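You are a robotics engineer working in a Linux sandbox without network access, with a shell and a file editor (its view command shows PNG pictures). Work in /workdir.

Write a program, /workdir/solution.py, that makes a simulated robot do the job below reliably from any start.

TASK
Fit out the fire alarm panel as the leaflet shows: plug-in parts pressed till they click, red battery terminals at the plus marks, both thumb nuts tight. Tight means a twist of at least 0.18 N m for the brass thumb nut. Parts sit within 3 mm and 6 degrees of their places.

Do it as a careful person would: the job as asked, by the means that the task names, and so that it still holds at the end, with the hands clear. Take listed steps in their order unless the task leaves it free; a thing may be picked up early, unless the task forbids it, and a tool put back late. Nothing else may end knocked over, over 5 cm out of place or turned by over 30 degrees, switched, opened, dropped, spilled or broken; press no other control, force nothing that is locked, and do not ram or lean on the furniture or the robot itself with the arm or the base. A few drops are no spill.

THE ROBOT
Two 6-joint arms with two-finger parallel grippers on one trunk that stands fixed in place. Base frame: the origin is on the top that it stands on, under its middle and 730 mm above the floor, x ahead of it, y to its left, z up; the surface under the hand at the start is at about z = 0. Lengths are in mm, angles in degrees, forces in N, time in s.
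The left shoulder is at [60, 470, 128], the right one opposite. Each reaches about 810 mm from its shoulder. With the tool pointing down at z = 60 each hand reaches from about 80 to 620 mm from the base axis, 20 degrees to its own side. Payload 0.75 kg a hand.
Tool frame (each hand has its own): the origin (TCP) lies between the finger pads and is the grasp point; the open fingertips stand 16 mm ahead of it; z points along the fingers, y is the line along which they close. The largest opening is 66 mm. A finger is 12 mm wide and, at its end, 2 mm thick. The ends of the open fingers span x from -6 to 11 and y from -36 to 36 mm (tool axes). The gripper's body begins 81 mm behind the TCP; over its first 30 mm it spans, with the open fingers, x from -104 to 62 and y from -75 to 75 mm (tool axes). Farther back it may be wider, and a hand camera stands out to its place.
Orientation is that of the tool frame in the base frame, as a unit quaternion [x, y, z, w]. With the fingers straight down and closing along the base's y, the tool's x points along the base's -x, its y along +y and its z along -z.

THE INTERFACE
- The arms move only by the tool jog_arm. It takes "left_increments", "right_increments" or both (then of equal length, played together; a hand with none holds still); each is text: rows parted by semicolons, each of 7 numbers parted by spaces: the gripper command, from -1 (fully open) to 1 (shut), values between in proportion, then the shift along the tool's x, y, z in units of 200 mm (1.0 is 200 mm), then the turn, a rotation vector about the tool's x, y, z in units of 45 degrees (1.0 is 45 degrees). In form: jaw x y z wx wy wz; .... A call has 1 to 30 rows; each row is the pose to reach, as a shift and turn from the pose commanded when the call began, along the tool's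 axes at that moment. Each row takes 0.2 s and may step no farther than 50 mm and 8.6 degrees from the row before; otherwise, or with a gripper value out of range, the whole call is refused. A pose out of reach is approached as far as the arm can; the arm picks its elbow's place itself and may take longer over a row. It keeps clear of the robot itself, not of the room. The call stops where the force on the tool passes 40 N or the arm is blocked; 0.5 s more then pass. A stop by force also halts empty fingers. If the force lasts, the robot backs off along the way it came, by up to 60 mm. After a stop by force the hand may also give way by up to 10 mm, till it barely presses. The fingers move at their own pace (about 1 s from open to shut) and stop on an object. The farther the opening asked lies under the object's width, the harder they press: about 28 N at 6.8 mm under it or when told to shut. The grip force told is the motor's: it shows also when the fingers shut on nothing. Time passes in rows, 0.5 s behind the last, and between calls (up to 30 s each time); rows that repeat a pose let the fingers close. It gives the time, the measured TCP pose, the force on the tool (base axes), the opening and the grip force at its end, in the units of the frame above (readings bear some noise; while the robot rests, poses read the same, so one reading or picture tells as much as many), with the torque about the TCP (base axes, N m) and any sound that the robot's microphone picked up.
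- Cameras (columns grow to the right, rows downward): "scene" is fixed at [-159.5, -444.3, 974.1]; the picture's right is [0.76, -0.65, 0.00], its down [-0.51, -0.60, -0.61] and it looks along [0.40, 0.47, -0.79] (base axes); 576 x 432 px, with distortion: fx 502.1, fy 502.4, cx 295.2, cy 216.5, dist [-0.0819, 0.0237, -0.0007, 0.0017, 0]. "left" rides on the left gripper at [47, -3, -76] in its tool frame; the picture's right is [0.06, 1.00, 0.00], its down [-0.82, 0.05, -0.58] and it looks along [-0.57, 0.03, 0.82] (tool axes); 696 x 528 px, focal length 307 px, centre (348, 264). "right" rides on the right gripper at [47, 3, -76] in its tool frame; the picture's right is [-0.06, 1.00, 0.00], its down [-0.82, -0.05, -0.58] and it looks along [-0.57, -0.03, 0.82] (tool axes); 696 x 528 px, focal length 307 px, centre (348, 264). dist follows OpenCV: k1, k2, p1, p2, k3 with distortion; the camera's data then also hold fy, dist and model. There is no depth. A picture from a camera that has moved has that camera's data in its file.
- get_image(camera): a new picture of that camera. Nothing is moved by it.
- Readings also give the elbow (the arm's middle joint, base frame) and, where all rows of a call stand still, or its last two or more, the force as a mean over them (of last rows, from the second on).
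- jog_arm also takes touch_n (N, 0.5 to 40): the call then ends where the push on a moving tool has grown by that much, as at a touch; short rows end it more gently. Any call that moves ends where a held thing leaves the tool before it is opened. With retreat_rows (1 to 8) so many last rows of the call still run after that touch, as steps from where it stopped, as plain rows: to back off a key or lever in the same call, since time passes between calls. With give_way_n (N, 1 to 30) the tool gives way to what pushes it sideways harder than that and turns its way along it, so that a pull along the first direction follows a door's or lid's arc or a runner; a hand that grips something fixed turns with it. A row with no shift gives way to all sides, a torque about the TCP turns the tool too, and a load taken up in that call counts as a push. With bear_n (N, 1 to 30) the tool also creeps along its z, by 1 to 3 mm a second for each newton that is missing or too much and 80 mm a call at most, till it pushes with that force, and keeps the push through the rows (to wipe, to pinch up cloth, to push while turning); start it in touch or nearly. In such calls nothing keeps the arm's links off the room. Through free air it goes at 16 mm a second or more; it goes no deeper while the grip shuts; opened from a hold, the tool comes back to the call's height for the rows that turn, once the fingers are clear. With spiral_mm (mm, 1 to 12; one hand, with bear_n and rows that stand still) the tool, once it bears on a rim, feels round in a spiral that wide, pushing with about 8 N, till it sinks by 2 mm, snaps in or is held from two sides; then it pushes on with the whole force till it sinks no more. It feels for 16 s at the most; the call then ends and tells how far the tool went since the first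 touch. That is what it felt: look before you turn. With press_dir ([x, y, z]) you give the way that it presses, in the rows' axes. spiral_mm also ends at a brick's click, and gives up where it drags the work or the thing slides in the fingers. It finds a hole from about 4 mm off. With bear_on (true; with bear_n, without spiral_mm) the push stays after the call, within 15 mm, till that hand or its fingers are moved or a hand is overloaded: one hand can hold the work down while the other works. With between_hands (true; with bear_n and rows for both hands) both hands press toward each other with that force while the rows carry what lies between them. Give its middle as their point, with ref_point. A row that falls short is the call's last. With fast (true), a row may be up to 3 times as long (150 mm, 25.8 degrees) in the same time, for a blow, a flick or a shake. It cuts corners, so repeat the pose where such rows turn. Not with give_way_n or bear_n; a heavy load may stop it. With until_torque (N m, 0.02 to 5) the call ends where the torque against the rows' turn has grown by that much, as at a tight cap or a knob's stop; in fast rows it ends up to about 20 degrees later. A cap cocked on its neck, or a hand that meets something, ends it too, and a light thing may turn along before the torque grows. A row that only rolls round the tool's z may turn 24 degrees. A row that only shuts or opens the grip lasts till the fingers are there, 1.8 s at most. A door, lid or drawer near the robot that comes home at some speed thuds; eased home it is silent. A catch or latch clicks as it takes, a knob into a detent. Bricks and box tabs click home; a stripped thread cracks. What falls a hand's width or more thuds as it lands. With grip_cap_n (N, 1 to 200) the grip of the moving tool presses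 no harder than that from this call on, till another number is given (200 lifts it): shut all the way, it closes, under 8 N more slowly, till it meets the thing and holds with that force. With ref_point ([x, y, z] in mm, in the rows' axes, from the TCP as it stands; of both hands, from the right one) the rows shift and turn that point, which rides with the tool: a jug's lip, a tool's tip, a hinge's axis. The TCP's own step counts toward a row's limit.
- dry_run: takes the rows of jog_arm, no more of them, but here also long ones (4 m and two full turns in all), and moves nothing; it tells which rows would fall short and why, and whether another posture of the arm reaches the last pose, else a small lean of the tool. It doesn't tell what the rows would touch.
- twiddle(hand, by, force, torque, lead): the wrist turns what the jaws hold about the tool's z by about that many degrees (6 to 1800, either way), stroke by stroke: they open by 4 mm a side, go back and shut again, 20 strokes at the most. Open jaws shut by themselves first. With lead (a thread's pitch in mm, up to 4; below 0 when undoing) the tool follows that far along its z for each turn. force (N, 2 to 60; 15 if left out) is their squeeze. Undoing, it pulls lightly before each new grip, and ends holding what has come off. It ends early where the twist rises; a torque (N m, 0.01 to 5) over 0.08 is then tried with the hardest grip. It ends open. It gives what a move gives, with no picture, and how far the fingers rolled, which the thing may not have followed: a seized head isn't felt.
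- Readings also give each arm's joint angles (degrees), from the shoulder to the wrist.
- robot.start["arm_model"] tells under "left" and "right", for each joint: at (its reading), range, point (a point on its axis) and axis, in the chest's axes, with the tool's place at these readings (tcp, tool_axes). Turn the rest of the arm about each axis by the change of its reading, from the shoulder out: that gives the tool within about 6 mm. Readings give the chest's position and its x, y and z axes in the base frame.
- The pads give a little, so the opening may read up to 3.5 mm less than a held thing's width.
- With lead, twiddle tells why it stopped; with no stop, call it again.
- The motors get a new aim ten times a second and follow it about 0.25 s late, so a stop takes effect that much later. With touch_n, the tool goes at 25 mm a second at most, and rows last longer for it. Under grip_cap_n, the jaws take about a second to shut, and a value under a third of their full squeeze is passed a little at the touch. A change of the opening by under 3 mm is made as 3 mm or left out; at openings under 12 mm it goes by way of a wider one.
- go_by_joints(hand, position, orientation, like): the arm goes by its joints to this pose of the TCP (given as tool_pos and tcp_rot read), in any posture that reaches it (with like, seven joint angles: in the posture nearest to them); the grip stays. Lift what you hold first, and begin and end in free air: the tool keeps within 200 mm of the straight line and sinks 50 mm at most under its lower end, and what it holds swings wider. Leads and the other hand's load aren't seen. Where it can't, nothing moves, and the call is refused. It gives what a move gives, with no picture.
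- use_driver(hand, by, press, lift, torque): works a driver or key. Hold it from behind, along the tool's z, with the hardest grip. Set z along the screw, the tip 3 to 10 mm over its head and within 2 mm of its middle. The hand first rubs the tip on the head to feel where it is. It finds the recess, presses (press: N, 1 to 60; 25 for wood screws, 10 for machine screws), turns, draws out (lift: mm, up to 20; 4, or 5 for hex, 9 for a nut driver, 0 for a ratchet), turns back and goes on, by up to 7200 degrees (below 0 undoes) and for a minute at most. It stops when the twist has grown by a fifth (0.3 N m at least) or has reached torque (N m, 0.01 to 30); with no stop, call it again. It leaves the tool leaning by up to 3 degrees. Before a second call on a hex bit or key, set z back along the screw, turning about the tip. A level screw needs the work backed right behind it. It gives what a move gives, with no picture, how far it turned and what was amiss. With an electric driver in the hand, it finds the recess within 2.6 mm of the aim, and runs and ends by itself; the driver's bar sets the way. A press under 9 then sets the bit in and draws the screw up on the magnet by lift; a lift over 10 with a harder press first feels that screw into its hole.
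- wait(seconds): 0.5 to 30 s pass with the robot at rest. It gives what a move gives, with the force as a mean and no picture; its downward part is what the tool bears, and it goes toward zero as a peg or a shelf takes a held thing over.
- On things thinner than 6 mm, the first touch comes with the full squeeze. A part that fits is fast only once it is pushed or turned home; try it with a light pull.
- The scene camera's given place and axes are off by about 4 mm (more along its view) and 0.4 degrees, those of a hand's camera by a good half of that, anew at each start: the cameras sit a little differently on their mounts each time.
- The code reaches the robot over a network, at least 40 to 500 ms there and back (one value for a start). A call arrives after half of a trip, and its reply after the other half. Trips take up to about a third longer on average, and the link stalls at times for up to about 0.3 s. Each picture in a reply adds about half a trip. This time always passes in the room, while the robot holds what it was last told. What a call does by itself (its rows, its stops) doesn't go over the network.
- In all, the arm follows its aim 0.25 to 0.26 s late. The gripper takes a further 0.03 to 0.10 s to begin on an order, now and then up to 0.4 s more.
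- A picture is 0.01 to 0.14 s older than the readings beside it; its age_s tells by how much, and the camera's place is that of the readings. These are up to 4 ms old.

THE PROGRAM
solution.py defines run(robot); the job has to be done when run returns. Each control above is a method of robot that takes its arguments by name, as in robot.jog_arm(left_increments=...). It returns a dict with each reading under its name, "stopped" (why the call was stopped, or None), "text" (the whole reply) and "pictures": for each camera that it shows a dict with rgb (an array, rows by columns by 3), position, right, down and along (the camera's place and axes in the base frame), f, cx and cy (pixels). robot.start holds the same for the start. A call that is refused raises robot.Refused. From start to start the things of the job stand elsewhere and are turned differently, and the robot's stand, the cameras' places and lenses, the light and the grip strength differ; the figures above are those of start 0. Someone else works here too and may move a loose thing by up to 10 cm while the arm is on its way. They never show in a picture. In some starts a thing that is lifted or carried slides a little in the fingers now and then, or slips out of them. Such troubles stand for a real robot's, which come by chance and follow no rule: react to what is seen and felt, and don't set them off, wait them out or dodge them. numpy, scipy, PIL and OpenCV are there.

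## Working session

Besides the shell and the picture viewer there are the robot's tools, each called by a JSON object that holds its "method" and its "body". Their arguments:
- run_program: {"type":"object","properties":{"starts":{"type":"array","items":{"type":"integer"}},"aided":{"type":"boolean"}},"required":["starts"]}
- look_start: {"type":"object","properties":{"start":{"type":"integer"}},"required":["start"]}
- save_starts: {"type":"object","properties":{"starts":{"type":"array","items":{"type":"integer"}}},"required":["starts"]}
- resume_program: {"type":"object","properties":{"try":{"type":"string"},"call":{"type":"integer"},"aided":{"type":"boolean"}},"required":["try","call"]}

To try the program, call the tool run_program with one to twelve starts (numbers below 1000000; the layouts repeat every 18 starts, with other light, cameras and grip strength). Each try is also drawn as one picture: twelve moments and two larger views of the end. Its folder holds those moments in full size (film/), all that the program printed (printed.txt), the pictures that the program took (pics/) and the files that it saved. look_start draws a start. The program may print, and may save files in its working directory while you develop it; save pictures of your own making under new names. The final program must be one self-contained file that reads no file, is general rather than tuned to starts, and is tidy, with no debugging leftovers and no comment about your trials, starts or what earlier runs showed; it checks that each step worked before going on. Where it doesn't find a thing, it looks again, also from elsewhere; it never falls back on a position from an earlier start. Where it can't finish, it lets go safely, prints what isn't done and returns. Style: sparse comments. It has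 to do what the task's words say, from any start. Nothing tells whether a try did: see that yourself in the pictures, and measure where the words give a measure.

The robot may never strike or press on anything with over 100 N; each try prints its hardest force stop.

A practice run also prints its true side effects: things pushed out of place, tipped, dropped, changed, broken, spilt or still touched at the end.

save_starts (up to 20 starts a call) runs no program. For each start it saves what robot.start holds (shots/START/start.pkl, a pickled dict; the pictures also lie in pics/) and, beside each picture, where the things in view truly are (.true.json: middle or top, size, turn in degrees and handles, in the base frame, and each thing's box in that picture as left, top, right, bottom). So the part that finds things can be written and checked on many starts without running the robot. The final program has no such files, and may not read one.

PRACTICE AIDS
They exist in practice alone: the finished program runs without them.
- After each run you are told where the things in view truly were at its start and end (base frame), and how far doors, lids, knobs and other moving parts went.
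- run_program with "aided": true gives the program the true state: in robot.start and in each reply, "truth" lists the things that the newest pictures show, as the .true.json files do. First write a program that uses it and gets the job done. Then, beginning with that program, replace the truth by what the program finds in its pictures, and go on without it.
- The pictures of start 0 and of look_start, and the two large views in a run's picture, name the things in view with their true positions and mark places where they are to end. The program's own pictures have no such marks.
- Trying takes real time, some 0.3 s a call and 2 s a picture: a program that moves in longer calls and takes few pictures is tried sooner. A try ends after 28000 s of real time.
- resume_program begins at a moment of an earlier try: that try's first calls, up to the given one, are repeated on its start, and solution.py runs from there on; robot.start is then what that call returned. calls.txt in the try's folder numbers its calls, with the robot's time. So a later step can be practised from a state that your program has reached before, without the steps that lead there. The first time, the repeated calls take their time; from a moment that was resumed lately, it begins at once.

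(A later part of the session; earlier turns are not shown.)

```bash
cd /workdir && cat src/40_world.py src/50_plan.py
```

```text
# ---------------------------------------------------------------- what stands where

WORK_AREA = np.array([[-440, -456], [340, 560]])
LEAFLET_WIDTH, LEAFLET_HEIGHT, LEAFLET_LEAN = 420, 297, 30


def block(x0, x1, y0, y1, top):
    return shift((x0 + x1) / 2, (y0 + y1) / 2), np.array([(x1 - x0) / 2, (y1 - y0) / 2, top]), 0


def post(place, radius, top):
    return shift(*place[:2]), np.array([radius, radius, top]), radius


def solid_of(box, colour=BLACK):
    T, half, rounding = box
    outline = circle(0, 0, 2 * half[0], 10) if rounding else rectangle(0, 0, *2 * half[:2])
    return prism(outline, -half[2] * (T[2, 3] > 0), half[2], colour).moved(T)


def corners_of(box, scale=1.0):
    return carry(box[0], np.array(list(itertools.product((-1, 1), repeat=3))) * box[1] * scale)


class Space:
    """Obstacles: boxes, each a pose, three half lengths and the radius of its edges along z."""

    def __init__(self, boxes):
        poses, self.halves, self.radii = map(np.array, zip(*boxes))
        self.axes, self.places = poses[:, :3, :3], poses[:, None, :3, 3]

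    def distances(self, points, chosen=slice(None)):
        over = np.abs((points - self.places[chosen]) @ self.axes[chosen]) - self.halves[chosen, None]
        radii = self.radii[chosen, None]
        flat = np.hypot(np.maximum(over[..., 0] + radii, 0), np.maximum(over[..., 1] + radii, 0)) - radii
        return np.hypot(np.maximum(flat, 0), np.maximum(over[..., 2], 0))

    def clearance(self, points):
        """Each point's distance from the nearest obstacle, at least where that is under 60 mm."""
        middle = points.mean(0, keepdims=True)
        near = self.distances(middle)[:, 0] < np.linalg.norm(points - middle, axis=1).max() + 60
        return self.distances(points, near).min(0, initial=200)


def find_leaflet(views):
    """The pose of the leaflet's foot, from its pale outline in several views."""
    t, lean = np.linspace(0.04, 0.96, 14), np.radians(LEAFLET_LEAN)
    slope, across = np.array([np.sin(lean), 0, np.cos(lean)]), np.array([0, 1.0, 0])
    outline = np.r_[np.outer(t - 0.5, across) * LEAFLET_WIDTH,
                    np.vstack([np.outer(t, slope) * LEAFLET_HEIGHT + side * across * LEAFLET_WIDTH / 2 for side in (-1, 1)])]
    inward = np.repeat([slope, across, -across], len(t), 0)
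    pictures = [cv2.GaussianBlur(view.image @ np.float32([2.3, 0.3, -1.6]), (0, 0), 1.5) for view in views]
    for view, picture in zip(views, pictures):
        picture[~view.free | view.covered([solid_of(block(-100, 100, -165, 165, RIM_TOP))], 2)] = np.nan
    best = np.array([148.0, 0.0, 0.0])
    for spans, steps, width in (((48, 120, 12), (6, 8, 3), 6), ((8, 10, 3), (2, 2, 0.75), 3)):
        tries = best + np.array(list(itertools.product(*(np.arange(-a, a + 0.1, b) for a, b in zip(spans, steps)))))
        tries = tries[tries[:, 0] - 165 * np.abs(np.radians(tries[:, 2])) > 92]
        poses = np.array([shift(x, y) @ turn('z', yaw) for x, y, yaw in tries])
        inner, outer = ((outline + side * width * inward) @ poses[:, :3, :3].transpose(0, 2, 1) + poses[:, None, :3, 3]
                        for side in (1, -1))
        scores = 0
        for view, picture in zip(views, pictures):
            step = view.sample(view.project(inner), picture) - view.sample(view.project(outer), picture)
            scores += np.nansum(np.clip(step[..., 0], -30, 30) * view.shows(inner), 1)
        best = tries[scores.argmax()]
    log('leaflet', best, scores.max())  # DBG
    return shift(*best[:2]) @ turn('z', best[2])


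class World:
    def __init__(self, arms, leaflet):
        self.arms, self.things = arms, []
        self.panel = panel_solids()
        face = leaflet @ turn('y', LEAFLET_LEAN) @ shift(30, 0, LEAFLET_HEIGHT / 2)
        self.leaflet = face, np.array([31, LEAFLET_WIDTH / 2 + 2, LEAFLET_HEIGHT / 2]), 0
        behind = leaflet @ shift(160), np.array([90, LEAFLET_WIDTH / 2, 110]), 0
        self.stands = [post(arms[0].base[:3, 3], radius, top) for radius, top in ((52, 50), (40, 900))]
        for arm in arms:
            self.stands += [post(carry(arm.base, arm.shoulder), radius, top) for radius, top in ((104, 22), (72, 200))]
        (_, y0), (x1, y1) = WORK_AREA
        beyond = [block(x1, 900, -900, 900, 900), block(-900, x1, y1 + 30, 900, 130),
                  block(-170, x1, -900, y0, 88), block(125, x1, -900, y0 - 10, 300)]
        tray = [block(-100, 100, -165, 165, BLOCK_TOP), block(-74, -42, 63, 141, BLOCK_TOP + SOCKET_DEPTH)]
        tray += [block(x - 2, x + 2, -165, 165, RIM_TOP) for x in (-98.5, 98.5)]
        tray += [block(-100, 100, y - 2, y + 2, RIM_TOP) for y in (-163.5, 163.5)]
        self.studs = [post((0, y), 3, STUD_TOP) for y in STUDS]
        self.fixed = [self.leaflet, behind, *self.stands, *beyond, *tray, *self.studs]
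        lugs = [block(-13, 13, y - 12, y + 12, 2) for y in (-174, 174)]
        self.backdrop = [solid_of(box, (175, 170, 160)) for box in (self.leaflet, behind, *lugs)]
        self.backdrop += map(solid_of, self.stands)

    def loose(self, kind=None):
        return [thing for thing in self.things if not thing.fitted and kind in (None, thing.kind)]

    def missing(self):
        return [kind for kind in KINDS if sum(thing.kind is kind for thing in self.things) < kind.count]

    def solids(self, but=None):
        return self.panel + self.backdrop + [s for thing in self.things if thing is not but for s in thing.solids()]

    def space(self, arm, but=None):
        other = self.arms[1 - self.arms.index(arm)]
        idle = other.rest_pose() @ shift(-25, 0, -100), np.array([95, 80, 120]), 0
        return Space([*self.fixed, idle, *(thing.box() for thing in self.things if thing is not but)])

    def ground(self, view):
        """The pixels that should show the bare table."""
        pixels = np.stack(np.meshgrid(np.arange(0, view.width, 4), np.arange(0, view.height, 4)), -1)
        places = view.at_height(pixels + 1.5, 10)[..., :2]
        inside = ((places > WORK_AREA[0]) & (places < WORK_AREA[1])).all(-1).astype(np.uint8)
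        inside = cv2.resize(inside, (view.width, view.height), interpolation=cv2.INTER_NEAREST) > 0
        return inside & view.free & ~view.covered(self.solids(), 3)

    def take_in(self, view):
        """Follows the known loose parts in a view, and adds those that are new."""
        for thing in sorted(self.loose(), key=lambda thing: size(thing.centre - view.eye)):
            distance, solids = size(thing.centre - view.eye), self.solids(thing)
            if distance > 380 or view.shows(corners_of(thing.box(), 0.8)).mean() < 0.6:
                continue
            seen = locate(view, thing.kind, [thing.pose], 9, solids)
            if seen:
                thing.misses = 0
                if seen.quality / distance > 0.8 * thing.quality / thing.distance or size(seen.centre - thing.centre) > 8:
                    thing.lay(seen.pose)
                    thing.quality, thing.distance = seen.quality, distance
            elif view.sees(corners_of(thing.box()), solids).all():
                log('   missed', thing.kind.name, thing.centre, np.array(DBG['last'][:4]))  # DBG
                thing.misses += 1
                if thing.misses > 1:
                    self.things.remove(thing)
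        ground, solids = self.ground(view), self.solids()
        if not ground.any():
            return
        found = [search(view, kind, place, solids) for kind in KINDS for place in blobs(view, kind, ground)]
        for thing in sorted(filter(None, found), key=lambda thing: -thing.quality):
            self.add(thing.lay(thing.pose))

    def add(self, thing):
        """Takes a find as real unless something better known stands in its place."""
        def overlaps(a, b):
            return Space([b]).clearance(np.r_[corners_of(a, 0.5), [a[0][:3, 3]]]).min() == 0

        rivals = [other for other in self.things if overlaps(thing.box(), other.box()) or overlaps(other.box(), thing.box())]
        if thing.quality > 0.4 and all(not other.fitted and other.quality < 0.85 * thing.quality for other in rivals) \
                and not any(overlaps(thing.box(), box) for box in (self.leaflet, *self.stands)):
            log('   new', thing.kind.name, thing.centre, thing.up, '%.2f' % thing.quality, [o.kind.name for o in rivals])  # DBG
            self.things = [other for other in self.things if other not in rivals] + [thing]


# ---------------------------------------------------------------- choosing grips and ways

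WIDEST, BACK_OFF, LIFT = 54, 42, 22
Plan = collections.namedtuple('Plan', 'cost arm grip width opening goal final')


def hand_outline(gap):
    """Points on the hand, in its own frame, and the room that each one needs."""
    sections, points = np.array(FINGER[::-1], float).T, []
    for z in (16, 12, 7, 1, -6, -14, -23, -33, -43, -52, -66):
        x0, x1, y0, y1 = (np.interp(z, sections[0], column) for column in sections[1:])
        points += [(x, side * (gap / 2 + y), z) for x in np.linspace(x0, x1, 4) for y in (y0, y1) for side in (-1, 1)]
    points += itertools.product((-38, -4, 30), np.linspace(-75, 75, 7), (-81, -100))
    camera = (54, -70), (42, -76), (62, -82), (55, -110), (-60, -84), (-83, -88), (-106, -92), (-118, -115), (-70, -130)
    points += [(x, y, z) for x, z in camera for y in (-25, 0, 25)]
    points += [(x, y, z) for x, y in circle(0, 0, 80, 8) for z in (-135, -175, -215)]
    points = np.array(points, float)
    return points, 1.5 + 0.06 * (TIP[2] - points[:, 2])


class Sweep:
    """The room round an arm with its fingers at some gap, and perhaps with a load."""

    def __init__(self, arm, space, gap, load=None, extra=0.0):
        self.arm, self.space = arm, space
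        self.points, self.needs = hand_outline(gap)
        if load is not None:
            counts = np.ceil(load[1] / 6).astype(int) + 1
            grid = carry(load[0], list(itertools.product(*map(np.linspace, -load[1], load[1], counts))))
            self.points, self.needs = np.r_[self.points, grid], np.r_[self.needs, np.full(len(grid), 3.0)]
        self.needs = self.needs + extra

    def room(self, q):
        """The least ratio of room to need; under 1 is too tight."""
        T = self.arm.tool(q)
        points = carry(T, self.points)
        forearm = np.linspace(carry(T, (0, 0, -HAND)), (self.arm.base @ self.arm.elbow(q))[:3, 3], 7)[:-2]
        return min((np.minimum(self.space.clearance(points), points[:, 2]) / self.needs).min(),
                   self.space.clearance(forearm).min() / 45)

    def cost(self, T):
        """How awkward it is to work at this tool pose, to back off from it and to lift; None where it can't be done."""
        arm = self.arm
        margin, room = arm.margin(T), 9.0
        if margin < 0 or min(arm.margin(arm.reachable(P)) for P in (T @ shift(z=-BACK_OFF), shift(z=LIFT) @ T)) < 0:
            return None
        for share in (0, 0.3, 0.6, 1):
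            room = min(room, self.room(arm.aim(arm.reachable(T @ shift(z=-share * BACK_OFF)))))
            if room < 1:
                return None
        return max(0, 1 - margin / 14) + max(0, 1 - (room - 1) / 0.8)

    def raised(self, T, height, back=0):
        T = self.arm.reachable(shift(-back, 0, max(height - T[2, 3], 0)) @ T)
        return np.clip(self.arm.aim(T), JOINT_LOW, JOINT_HIGH)

    def clear(self, stations, room):
        legs = zip(stations, stations[1:])
        return all(self.room(q) >= room for a, b in legs for q in self.arm.between(a, b, 18))

    def way(self, goal):
        """Joint vectors that lead up, across and down to the goal, no higher than need be."""
        arm, start, end = self.arm, self.arm.tool(), self.raised(goal, 0)
        rooms = [min(1, 0.85 * self.room(q)) for q in (arm.q, end)]
        options = itertools.product((0, 70, 90, 110, 135, 160, 200, 250, 310), (0, 70, -70, 140))
        for height, back in sorted(options, key=lambda option: option[0] + abs(option[1])):
            a, b = self.raised(start, height), self.raised(goal, height)
            across = [a, self.raised(arm.tool((a + b) / 2), height, back), b] if back else [a, b]
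            if self.clear(across, 1) and self.clear([arm.q, a], rooms[0]) and self.clear([end, b], rooms[1]):
                log('   way', height, back)  # DBG
                path = arm.between(arm.q, a, 18) + [q for p, r in zip(across, across[1:]) for q in arm.between(p, r, 29)]
                return path + [b] + arm.between(b, end, 14)
        raise Trouble('there is no clear way for the %s arm' % arm.side)


def next_up(kind, up):
    """The side to turn upward next, by a quarter turn about an axis that the fingers can span."""
    if up[2] == 0 and abs(np.cross(up, UPRIGHT) @ kind.extent) <= WIDEST:
        return UPRIGHT
    return (0, 1, 0) if up[2] and kind.extent[0] <= WIDEST else (1, 0, 0)


def grip_at(tip, across, direction):
    axes = np.array([np.cross(across, direction), across, direction]).T
    return pose(axes, tip - axes @ TIP)


def turning_grips(kind, up, new_up):
    """Grips that slant so far that the hand clears the table before and after a quarter turn."""
    up, new_up = np.array(up), np.array(new_up)
    across = np.cross(up, new_up)
    for tilt, cost in ((38, 0), (35, 0.3), (41, 0.3), (32, 0.8)):
        direction = -up * np.cos(np.radians(tilt)) - new_up * np.sin(np.radians(tilt))
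        tip = kind.centre + [0, 0, kind.foot / 2] + 5 * direction
        for axis, least in ((up, 2.6 + 5.1 * np.sin(np.radians(tilt))), (new_up, 7.0)):
            tip = tip + axis * max(0, least - (tip - kind.centre) @ axis - abs(kind.extent @ axis) / 2)
        yield cost, grip_at(tip, across, direction), abs(kind.extent @ across)


def level_grips(kind, up):
    """Grips from above."""
    up = np.array(up)
    height = abs(kind.extent @ up)
    for across in np.r_[np.eye(3), -np.eye(3)]:
        width, along = abs(kind.extent @ across), np.cross(across, up)
        if across @ up or width > WIDEST or kind.round and across[0] and up[2]:
            continue
        length = abs(kind.extent @ along)
        slides = (0, 12, -12, 20, -20, 27, -27) if length > 90 else (0,)
        for lean, slide, share in itertools.product((0, 10, -10, 20, -20, 30, -30), slides, (1, 0.65)):
            direction = -up * np.cos(np.radians(lean)) + along * np.sin(np.radians(lean))
            depth = min(0.6 * height if height > 24 else 12, 20, height - 2.6 - 5.1 * abs(direction @ along)) * share
            tip = kind.centre + up * (height / 2 - depth) + along * slide + (direction @ along) * along * depth / 2
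            if up[2] == 0 and across[2] == 0:
                tip[2] += kind.foot / 2
            cost = (lean / 15) ** 2 + abs(slide) / 15 + 2 * (1 - share) + 0.4 * (width > length) + (across[2] != 0)
            if depth > 5 and (share == 1 or depth > 7.5):
                yield cost, grip_at(tip, across, direction), width


class Planner:
    """Finds the next move of a part: into its place, or to a spot on the table from where that gets easier."""

    def __init__(self, world, thing, seats, avoid=()):
        self.world, self.thing, self.kind, self.avoid = world, thing, thing.kind, avoid
        self.spaces = {arm: world.space(arm, thing) for arm in world.arms}
        self.sweeps = {}
        self.endings = self.ways_in(seats)

    def cost(self, arm, gap, T):
        if (arm, gap) not in self.sweeps:
            self.sweeps[arm, gap] = Sweep(arm, self.spaces[arm], gap)
        return self.sweeps[arm, gap].cost(T)

    def ways_in(self, seats):
        plans = []
        for cost, grip, width in sorted(level_grips(self.kind, UPRIGHT), key=lambda option: option[0]):
            if plans and cost > min(plans)[0] + 1.5 or self.kind is NUT and grip[2, 2] > -0.999:
                continue
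            for arm, seat in itertools.product(self.world.arms, seats):
                more = self.cost(arm, width + 5, seat @ grip)
                if more is not None:
                    facing = 0.002 * abs(arm.aim(seat @ grip)[5]) + 1e-6 * len(plans)
                    plans.append(Plan(cost + more + facing, arm, grip, width, None, seat, True))
        return [plan for plan in sorted(plans) if plan.cost < min(plans).cost + 2][:16]

    def picks(self, T, plans):
        """Those plans that can start with the part at this pose, with the cost of that added."""
        spins = range(0, 360, 30) if self.kind.round and abs(T[2, 2]) > 0.9 else (0,)
        for plan, spin in itertools.product(plans, spins):
            grip = turn('z', spin) @ plan.grip
            for slack, penalty in ((14, 0), (8, 0.6)):
                opening = min(plan.width + slack, 66)
                more = self.cost(plan.arm, opening, T @ grip)
                if more is not None:
                    more += penalty + 0.001 * abs(plan.arm.aim(T @ grip)[5])
                    more += 3 * sum(arm is plan.arm and size(P[:3] - (T @ grip)[:3]) < 6 and size(P[:3, :3] - (T @ grip)[:3, :3]) < 0.3
                                    for arm, P in self.avoid)
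                    goal = None if plan.goal is None else plan.goal @ turn('z', -spin)
                    yield plan._replace(cost=plan.cost + more, grip=grip, opening=opening, goal=goal)
                    break

    def starts(self, grips):
        return [Plan(cost + 0.5 * (arm is not self.endings[0].arm), arm, grip, width, None, None, False)
                for cost, grip, width in grips for arm in self.world.arms]

    def onward(self, T):
        """The cost of the next pick if the part stood like this, or None."""
        up = Thing(self.kind, T).up
        plans = self.endings[:6] if up == UPRIGHT else self.starts(list(turning_grips(self.kind, up, next_up(self.kind, up)))[:1])
        plan = next(self.picks(T, plans), None)
        return plan and plan.cost - (self.endings[0].cost if up == UPRIGHT else 0)

    def spots(self):
        """Free places on the table, the handiest first."""
        (x0, y0), (_, y1) = WORK_AREA
        grid = np.array(list(itertools.product(np.arange(x0 + 120, 140, 25.0), np.arange(y0 + 70, y1 - 90, 25.0), [5.0])))
        grid = np.r_[[[*self.thing.centre[:2], 5]], grid]
        free = Space([*self.world.fixed, block(-100, 100, -186, 186, 10),
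                      *(thing.box() for thing in self.world.things if thing is not self.thing)]).distances(grid).min(0)
        free -= max(size(self.kind.extent[:2]), size(self.kind.extent[::2]) * (self.thing.up != UPRIGHT)) / 2
        costs = (np.linalg.norm(grid - self.thing.centre, axis=1) / 250 + np.maximum(0, 45 - free) / 25
                 + np.linalg.norm(grid - self.endings[0].goal[:3, 3], axis=1) / 500)
        return [(costs[i], grid[i]) for i in np.argsort(costs) if free[i] > 14]

    def move(self, grips, new_up):
        picks = sorted(self.picks(self.thing.pose, self.starts(grips)), key=lambda plan: plan.cost)
        picks = [plan for arm in self.world.arms for plan in [plan for plan in picks if plan.arm is arm][:3]]
        best = Plan(np.inf, *[None] * 6)
        for cost, spot in self.spots() if picks else ():
            if cost + min(plan.cost for plan in picks) > best.cost - 0.5:
                break
            for yaw in range(0, 360, 20):
                goal = shift(*spot[:2]) @ turn('z', yaw) @ self.kind.resting(new_up)
                onward = self.onward(goal) if any(plan.arm.margin(goal @ plan.grip) > 0 for plan in picks) else None
                for plan in picks if onward is not None else ():
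                    swing = size(plan.arm.aim(goal @ plan.grip) - plan.arm.aim(self.thing.pose @ plan.grip))
                    total = cost + plan.cost + onward + swing / 500
                    more = self.cost(plan.arm, plan.opening, goal @ plan.grip) if total < best.cost else None
                    if more is not None and total + more < best.cost:
                        best = plan._replace(cost=total + more, goal=goal)
        return best if best.arm else None

    def plan(self):
        kind, up = self.kind, self.thing.up
        if not self.endings:
            raise Trouble('no hand has room at the place of the %s' % kind.name)
        if up == UPRIGHT:
            plan = min(self.picks(self.thing.pose, self.endings), key=lambda plan: plan.cost, default=None)
            good = plan and plan.cost < self.endings[0].cost + 2.8
        else:
            plan = self.move(list(turning_grips(kind, up, next_up(kind, up))), next_up(kind, up))
            good = plan and plan.cost < 5.5
        plan = plan if good else self.move(list(level_grips(kind, up)), up) or plan
        if not plan:
            raise Trouble('no hand can take the %s where it lies' % kind.name)
        return plan
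```

```bash
cd /workdir && cat src/60_setup.py src/70_job.py dev/main_part.py dev/main_stiff.py dev/build.sh dev/show.py
```

```text
# ---------------------------------------------------------------- getting one's bearings

class Bench:
    """The two arms, and what they know of the panel and their own errors."""

    def __init__(self, robot):
        self.robot = robot
        self.arms = self.left, self.right = Arm(robot, 'left'), Arm(robot, 'right')
        self.calibration = Calibration(self.arms)
        self.panel = Model(panel_solids())

    def measure_fingers(self, view):
        def outline(points, steps, sides):
            chosen = (sides.min(1) < 0) & (points[:, 2] > -9)
            return chosen, chosen

        model, tool = Model(finger_solids(view.gap, 1)), view.tool
        free, view.free = view.free, np.ones_like(view.free)
        guess = best_of(model, view, [tool @ shift(z=z) for z in (0, -4, 4)], 20, 4)
        fit = Fit(model, view, guess, [3, 3, 3, 0.05, 0.05, 0.05], (8, 5, 3, 2, 2), 3, choose=outline)
        view.free = free
        log('fingers', view.arm.side, fit.share, fit.count, (inv(fit.pose) @ view.camera)[:3, 3] - view.arm.stated_mount[:3, 3])  # DBG
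        if fit.share > 0.6:
            self.calibration.add_fingers(view.arm, (inv(fit.pose) @ view.camera)[:3, 3])
        return fit.share > 0.6

    def board_in(self, view):
        """The middle and yaw of the green circuit board, and whether all of it shows."""
        rgb = cv2.GaussianBlur(view.image, (0, 0), 1.2) + 4
        green = (rgb @ [-0.5, 1, -0.5] > 0.13 * rgb.mean(2)) & view.free
        green = cv2.morphologyEx(green.astype(np.uint8), cv2.MORPH_CLOSE, np.ones((5, 5), np.uint8))
        outlines = cv2.findContours(green, cv2.RETR_EXTERNAL, cv2.CHAIN_APPROX_NONE)[0]
        outlines = [view.at_height(o[:, 0], BOARD_TOP)[:, :2].astype(np.float32) for o in outlines]
        outlines = [o for o in outlines if 4000 < cv2.contourArea(o) < 50000 and np.abs(o).max() < 900]
        if not outlines:
            return None
        middle, sides, yaw = cv2.minAreaRect(max(outlines, key=cv2.contourArea))
        log('board', middle, sides, yaw)  # DBG
        return np.array([*middle, BOARD_TOP]), wrap(yaw, 90), 165 < min(sides) and max(sides) < 215

    def find_panel(self):
        arm = self.left
        spots = [np.array([x, y, 0.0]) for x, y in ((390, 90), (390, 220), (300, 0), (250, 200), (430, -20))]
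        for _ in range(9):
            if not spots:
                break
            spot = spots.pop(0)
            goals = [arm.viewing(spot, 330, -35, lean, 170) for lean in (-5, 0, 5, 10, 15, 20, 30)]
            arm.follow([arm.aim(next((goal for goal in goals if arm.margin(goal) > 3), goals[-1]))])
            view = arm.look()
            board = self.board_in(view)
            if board is None:
                continue
            middle, yaw, whole = board
            if whole:
                guess = shift(*middle[:2]) @ turn('z', yaw) @ shift(y=-60)
                tries = [guess @ shift(z=z) @ turn('z', a) for z in (0, -12, 12) for a in (0, -2, 2)]
                fit = Fit(self.panel, view, best_of(self.panel, view, tries, 14), [30, 30, 30, 5, 5, 5],
                          (10, 7, 5, 3, 2, 2), 8)
                log('first fit', fit.share, fit.count)  # DBG
                if fit.share > 0.7:
                    self.calibration.start_at(fit.pose[:3, 3], heading(fit.pose[:3, 0]))
                    view.camera = arm.base @ view.camera
                    fit.pose, fit.information = arm.base @ fit.pose, np.diag(1 / np.r_[[1.0] * 3, [0.3] * 3] ** 2)
                    self.calibration.add_panel(view, fit)
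                    return
            if size(middle[:2] - spot[:2]) > 15:
                spots.insert(0, middle)
        raise Trouble('the panel was not found')

    def sight_panel(self, view, model):
        """The panel as the view shows it, or None."""
        spread = self.calibration.spread(view)
        guess, doubt = np.eye(4), np.sqrt(spread.diagonal())[:3].max()
        if doubt > 3.5:
            tries = [shift(z=z) @ turn('z', a) for z in (0, -7, 7) for a in (0, -2, 2, -4, 4)]
            guess = best_of(model, view, tries, 44 if doubt > 9 else 16)
        fit = Fit(model, view, guess, 9 * spread, (10, 7, 5, 3, 2, 2) if doubt > 3.5 else (8, 5, 3, 2, 2), 8)
        log('   panel', view.index, view.arm.side, '%.2f' % fit.share, fit.count, 'doubt %.1f' % doubt, 'tool', offset(inv(fit.pose) @ view.tool, view.tool))  # DBG
        DBG['pics'][view.index]['seen'] = inv(fit.pose) @ view.camera  # DBG
        return fit if fit.share > 0.55 and fit.count > 100 else None

    def calibrate(self):
        """Returns the views that were taken for it."""
        self.right.follow([self.right.aim(self.right.rest_pose())])
        self.find_panel()
        views = []
        for arm in self.arms:
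            side = -arm.sign
            for x, y, z, yaw, lean in ((-20, 110, 190, 0, -15), (-30, 130, 150, -70, -30), (-40, 120, 140, 50, -35),
                                       (-130, 130, 130, -10, 25), (-30, 140, 130, -150, -20)):
                goal = pointing((x, side * y + 10, z), side * yaw, lean)
                while arm.margin(goal) < 2 and abs(goal[1, 3]) < 260:
                    goal = shift(-6, side * 10) @ goal
                arm.follow([arm.aim(goal)])
                views.append(arm.look())
                fit = self.sight_panel(views[-1], self.panel)
                if fit:
                    self.calibration.add_panel(views[-1], fit)
            arm.follow([arm.aim(arm.rest_pose())])
            views.append(arm.look())
            self.measure_fingers(views[-1])
        log('calibration', self.calibration.values)  # DBG
        for view in views:
            view.mount = view.arm.mount()
            view.camera = view.arm.tool(view.q) @ view.mount
            DBG['pics'][view.index].update(final=view.camera, fmount=view.mount)  # DBG
        return views


# ---------------------------------------------------------------- the job

class Job(Bench):
    def __init__(self, robot):
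        super().__init__(robot)
        self.world, self.failed = None, []

    def travel(self, arm, goal, opening=None, load=None):
        """Moves through free air; the other arm gets out of the way first."""
        other = self.arms[1 - self.arms.index(arm)]
        if size(offset(other.tool(), other.rest_pose())[:3]) > 25:
            self.travel(other, other.rest_pose(), 66)
        box = load and Thing(load.kind, inv(arm.tool()) @ load.pose).box()
        path = Sweep(arm, self.world.space(arm, load), max(arm.gap, opening or 0), box, 5).way(goal)
        arm.opening = arm.opening if opening is None else opening
        if not arm.follow(path):
            raise Trouble('the %s arm was stopped: %s' % (arm.side, arm.stopped))

    def survey(self, done, near=None):
        """Looks the table over, most thoroughly near that place, till done() holds."""
        (x0, y0), (x1, y1) = WORK_AREA
        cells = np.array(list(itertools.product(np.arange(x0 + 70, x1 - 40, 35.0), np.arange(y0 + 25, y1 - 25, 35.0), [10.0])))
        cells = cells[Space(self.world.fixed).clearance(cells) > 8]
        wish = np.ones(len(cells)) if near is None else 0.1 + 10 * np.exp(-((cells - near) ** 2).sum(1) / 110 ** 2)
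        while self.unread and not done():
            self.world.take_in(self.unread[0])
            wish[self.covers(self.unread.pop(0), cells)] *= 0.15
        stands = []
        for arm in self.arms if not done() else ():
            sweep, view = Sweep(arm, self.world.space(arm), 66, extra=10), self.blanks[arm]
            for x, y, yaw in itertools.product((170, 290, 410, 500), range(-100, 521, 120), range(-135, 181, 45)):
                T = arm.base @ pointing((x, -arm.sign * y, 170), yaw, -15)
                if arm.margin(T) > 3 and sweep.room(arm.aim(T)) > 1.3:
                    view.camera = T @ view.mount
                    stands.append((arm, T, self.covers(view, cells)))
        for _ in range(24):
            if done():
                break
            gains = [wish[seen].sum() / (1 + size(arm.aim(T) - arm.q) / 400) for arm, T, seen in stands]
            arm, T, seen = stands.pop(int(np.argmax(gains)))
            log('survey', arm.side, T[:3, 3], '%.1f' % max(gains), [k.name for k in self.world.missing()])  # DBG
            self.travel(arm, T, 66)
            self.world.take_in(arm.look())
            wish[seen] *= 0.15

    def covers(self, view, cells):
        around = cells[:, None] + np.c_[circle(0, 0, 44, 4), np.zeros(4)]
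        close = np.linalg.norm(cells - view.eye, axis=1) < 360
        return close & view.shows(around).all(1) & view.sees(cells, self.world.backdrop)

    def take(self, thing, plan):
        arm, world, before = plan.arm, self.world, thing.pose
        self.travel(arm, before @ plan.grip @ shift(z=-BACK_OFF), plan.opening)
        view = arm.look()
        seen = locate(view, thing.kind, [before], 10, world.solids(thing))
        log('   hover', view.index, np.array(DBG['last'][:4]), seen and offset(seen.pose, before))  # DBG
        if not seen:
            world.things.remove(thing)
        world.take_in(view)
        if not seen or size(seen.centre - carry(before, thing.kind.centre)) > 10:
            raise Trouble('the %s is not where it was' % thing.kind.name)
        goal = seen.pose @ plan.grip
        arm.slide(goal @ shift(z=-16), goal)
        arm.settle(goal, 1.3, 1.5, 2)
        log('   at grip', offset(goal, arm.tool()), arm.force)  # DBG
        arm.set_jaws(0)
        log('   gap', arm.gap, plan.width)  # DBG
        if not -5 < arm.gap - plan.width < 3:
            self.let_go(arm, plan.opening)
            raise Trouble('the %s was not gripped well' % thing.kind.name)
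        self.held = inv(plan.grip)
        arm.slide(shift(z=LIFT) @ arm.tool())

    def let_go(self, arm, opening):
        arm.set_jaws(opening)
        arm.slide(arm.tool() @ shift(z=-BACK_OFF))

    def bring(self, thing, plan, height):
        thing.pose = plan.arm.tool() @ self.held
        self.travel(plan.arm, shift(z=height) @ plan.goal @ inv(self.held), load=thing)

    def see_grip(self, view, thing):
        """Measures how the part sits between the fingers."""
        tool, centre = view.tool, carry(self.held, thing.kind.centre)
        axes = np.kron(np.eye(2), tool[:3, :3])
        spread = axes @ np.diag(np.array([3, 1, 3, 1.5, 6, 1.5]) ** 2) @ axes.T
        guesses = [tool @ shift(*centre) @ turn('y', a) @ shift(*-centre) @ self.held for a in (0, -12, 12)]
        seen = locate(view, thing.kind, guesses, 7, self.world.solids(thing), spread, False)
        log('   in hand', view.index, np.array(DBG['last'][:4]), offset(inv(tool) @ DBG['last'][5] @ shift(*thing.kind.centre), self.held @ shift(*thing.kind.centre)))  # DBG
        DBG['pics'][view.index].update(held=(KINDS.index(thing.kind), inv(tool) @ DBG['last'][5]), guess=self.held)  # DBG
        if seen:
            self.held = inv(tool) @ seen.pose
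        return bool(seen)

    def put_down(self, thing, plan):
        arm = plan.arm
        self.bring(thing, plan, LIFT)
        self.see_grip(arm.look(), thing)
        goal = shift(z=-0.3) @ plan.goal @ inv(self.held)
        arm.slide(shift(z=8) @ goal, shift(z=3) @ goal, goal)
        log('   put', offset(goal, arm.tool()), arm.force)  # DBG
        self.let_go(arm, plan.opening)
        thing.lay(plan.goal)

    def line_up(self, thing, plan, height):
        """Brings the held part to that height straight over its place, by what the camera shows of both."""
        arm = plan.arm
        model = Model(self.world.panel + [s for other in self.world.things if other.fitted for s in other.solids()])
        for _ in range(3):
            view = arm.look()
            self.see_grip(view, thing)
            view.free &= ~view.covered(Thing(thing.kind, view.tool @ self.held).solids(), 4)
            fit = self.sight_panel(view, model)
            seat = fit.pose @ plan.goal if fit else plan.goal
            goal = shift(z=height) @ seat @ inv(self.held)
            miss = offset(shift(z=height) @ seat, view.tool @ self.held)
            log('   line up', miss)  # DBG
            if size(miss[:2]) < 0.7 and abs(miss[2]) < 2 and size(miss[3:]) < 1.2:
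                break
            arm.slide(goal)
            arm.settle(goal, 0.7, 0.6, 2)
        return seat

    def plug_in(self, thing, plan):
        arm = plan.arm
        self.bring(thing, plan, SOCKET_DEPTH + 10)
        seat = self.line_up(thing, plan, SOCKET_DEPTH + 2.5)
        arm.press(15, spiral_mm=3)
        log('   pressed', offset(arm.tool() @ self.held, seat))  # DBG
        self.let_go(arm, plan.width + 6)
        thing.pose, thing.fitted = plan.goal, True
        view = arm.look()
        fit = self.sight_panel(view, self.panel)
        seen = locate(view, thing.kind, [fit.pose @ plan.goal], 4, self.world.solids(thing), (1, 1, 3, 3, 3, 3), False)
        log('   seated', view.index, np.array(DBG['last'][:4]), offset(DBG['last'][5], fit.pose @ plan.goal))  # DBG

    def fit(self, kind, seat):
        for _ in range(8):
            if not self.world.loose(kind):
                self.survey(lambda: self.world.loose(kind))
            thing = min(self.world.loose(kind), key=lambda thing: size(thing.centre - seat[:3, 3]) - 500 * (thing.up == UPRIGHT))
            plan = Planner(self.world, thing, kind.alike(seat), self.failed).plan()
            log('PLAN', kind.name, plan.arm.side, 'cost %.1f' % plan.cost, plan.width, plan.opening, thing.centre, thing.up, '->', plan.goal[:3, 3], plan.final, plan.arm.aim(thing.pose @ plan.grip).round(), plan.arm.aim(plan.goal @ plan.grip).round())  # DBG
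            try:
                self.take(thing, plan)
                if plan.final:
                    return self.plug_in(thing, plan)
                self.put_down(thing, plan)
            except Trouble as trouble:
                log('TROUBLE', trouble)  # DBG

    def begin(self):
        views = self.calibrate()
        self.unread, self.blanks = views, {view.arm: copy.copy(view) for view in views}
        self.world = World(self.arms, find_leaflet(views))
        self.survey(lambda: not self.world.missing())


def run(robot):
    DBG['file']=open('log.txt','w')
    try:
        job=Job(robot); job.begin()
        for kind,seat in [SEATS[i] for i in (0,1,4,7,8,10)]:
            job.fit(kind,seat)
    finally:
        DBG.pop('file').close(); DBG['file']=None; DBG.pop('last',None); pickle.dump(DBG,open('dbg.pkl','wb'))
def run(robot):
    b=Bench(robot); a=b.left; L=[]; cmd=[a.forward(a.q)]; old=a.jog
    def jog(rows,**o):
        cmd[0]=cmd[0]@nudge(np.eye(4),rows[-1]); r=old(rows,**o)
        if a.stopped: print(a.stopped); cmd[0]=a.forward(a.q)
        L.append(dict(tag=tag[0],q=a.q,qc=a.inverse(cmd[0]),F=a.force,M=r['left_ft_torque'],mean=r.get('left_mean force'))); return r
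    tag=['go']; a.jog=jog; a.opening=0
    def to(qc,n=1): a.jog([offset(inv(cmd[0])@a.forward(qc),np.eye(4))]*n)
    print(robot.dry_run(left_increments='-1 0.7 0.1 1.2 0 0 0')['text'][-400:])
    for k,p in enumerate(((330,410,0),(560,520,0),(150,40,0))):
        tag[0]='go'; a.slide(pointing((p[0],p[1],120)),pointing((p[0],p[1],60)),step=25); q0=a.inverse(cmd[0]); tag[0]='ramp%d'%k
        for d in np.r_[np.arange(0.12,1.5,0.12),np.arange(1.32,-0.7,-0.12),np.arange(-0.48,0.9,0.12)]: to(q0+d*np.array([0.4,-1,-1,0.7,0.7,0.7]))
        tag[0]='go'; a.slide(pointing((p[0],p[1],40)),pointing((p[0],p[1],24))); T0=cmd[0].copy(); tag[0]='press%d'%k
        for d in (*range(2,34,2),26,18,10,2):
            to(a.inverse(shift(z=-d)@T0),2)
            if a.force[2]>27: break
        tag[0]='go'; to(a.inverse(shift(z=10)@T0)); a.slide(pointing((p[0],p[1],120)),step=25)
    pickle.dump(L,open('L.pkl','wb'))
#!/bin/bash
# build.sh main.py  -> solution.py with debug lines
cat /workdir/src/*.py $1 > /workdir/solution.py; python3 -m py_compile /workdir/solution.py
# show.py run idx... : pictures with in-hand overlay (magenta fit, cyan guess)
import sys; sys.path.insert(0,'/workdir/dev')
from data import *
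import solution as S, cv2
from solution import *
def load_run(r):
    r=glob.glob(f'/workdir/runs/{r}*')[0]; return pickle.load(open(r+'/dbg.pkl','rb'))
def vw(p,key='camera'):
    v=S.View(p['pic'],p.get(key,p['camera']),p['mount'],p['gap']); v.balance(p['tint']); return v
def dots(im,v,model,T,col,k,o):
    pts=model.marks(v,T,3)[0]
    for q in (v.project(carry(T,pts))-o+.5)*k-.5: cv2.circle(im,tuple(np.round(q).astype(int)),0,col,-1)
if __name__=='__main__':
    a=sys.argv[1:]; full='f' in a; a=[x for x in a if x!='f']
    D=load_run(a[0]); ims=[]
    for i in map(int,a[1:]):
        p=D['pics'][i]; v=vw(p); (x0,y0,x1,y1),k=((0,0,696,528),.72) if full else ((218,70,478,330),1.45)
        im=cv2.resize(np.clip(255*(np.clip(v.image[y0:y1,x0:x1,::-1],0,255)/255)**0.75,0,255).astype(np.uint8),None,fx=k,fy=k,interpolation=cv2.INTER_CUBIC)
        if 'held' in p:
            m=Model(KINDS[p['held'][0]].solids); dots(im,v,m,v.tool@p['guess'],(255,255,0),k,np.array([x0,y0])); dots(im,v,m,v.tool@p['held'][1],(255,0,255),k,np.array([x0,y0]))
        im=np.ascontiguousarray(im[::-1,::-1]); cv2.putText(im,str(i),(4,16),0,.55,(0,255,255),1); ims.append(im)
    c=min(3 if full else 4,len(ims))
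    while len(ims)%c: ims.append(ims[0]*0)
    cv2.imwrite('/tmp/m.png',np.vstack([np.hstack(ims[i:i+c]) for i in range(0,len(ims),c)]))
```

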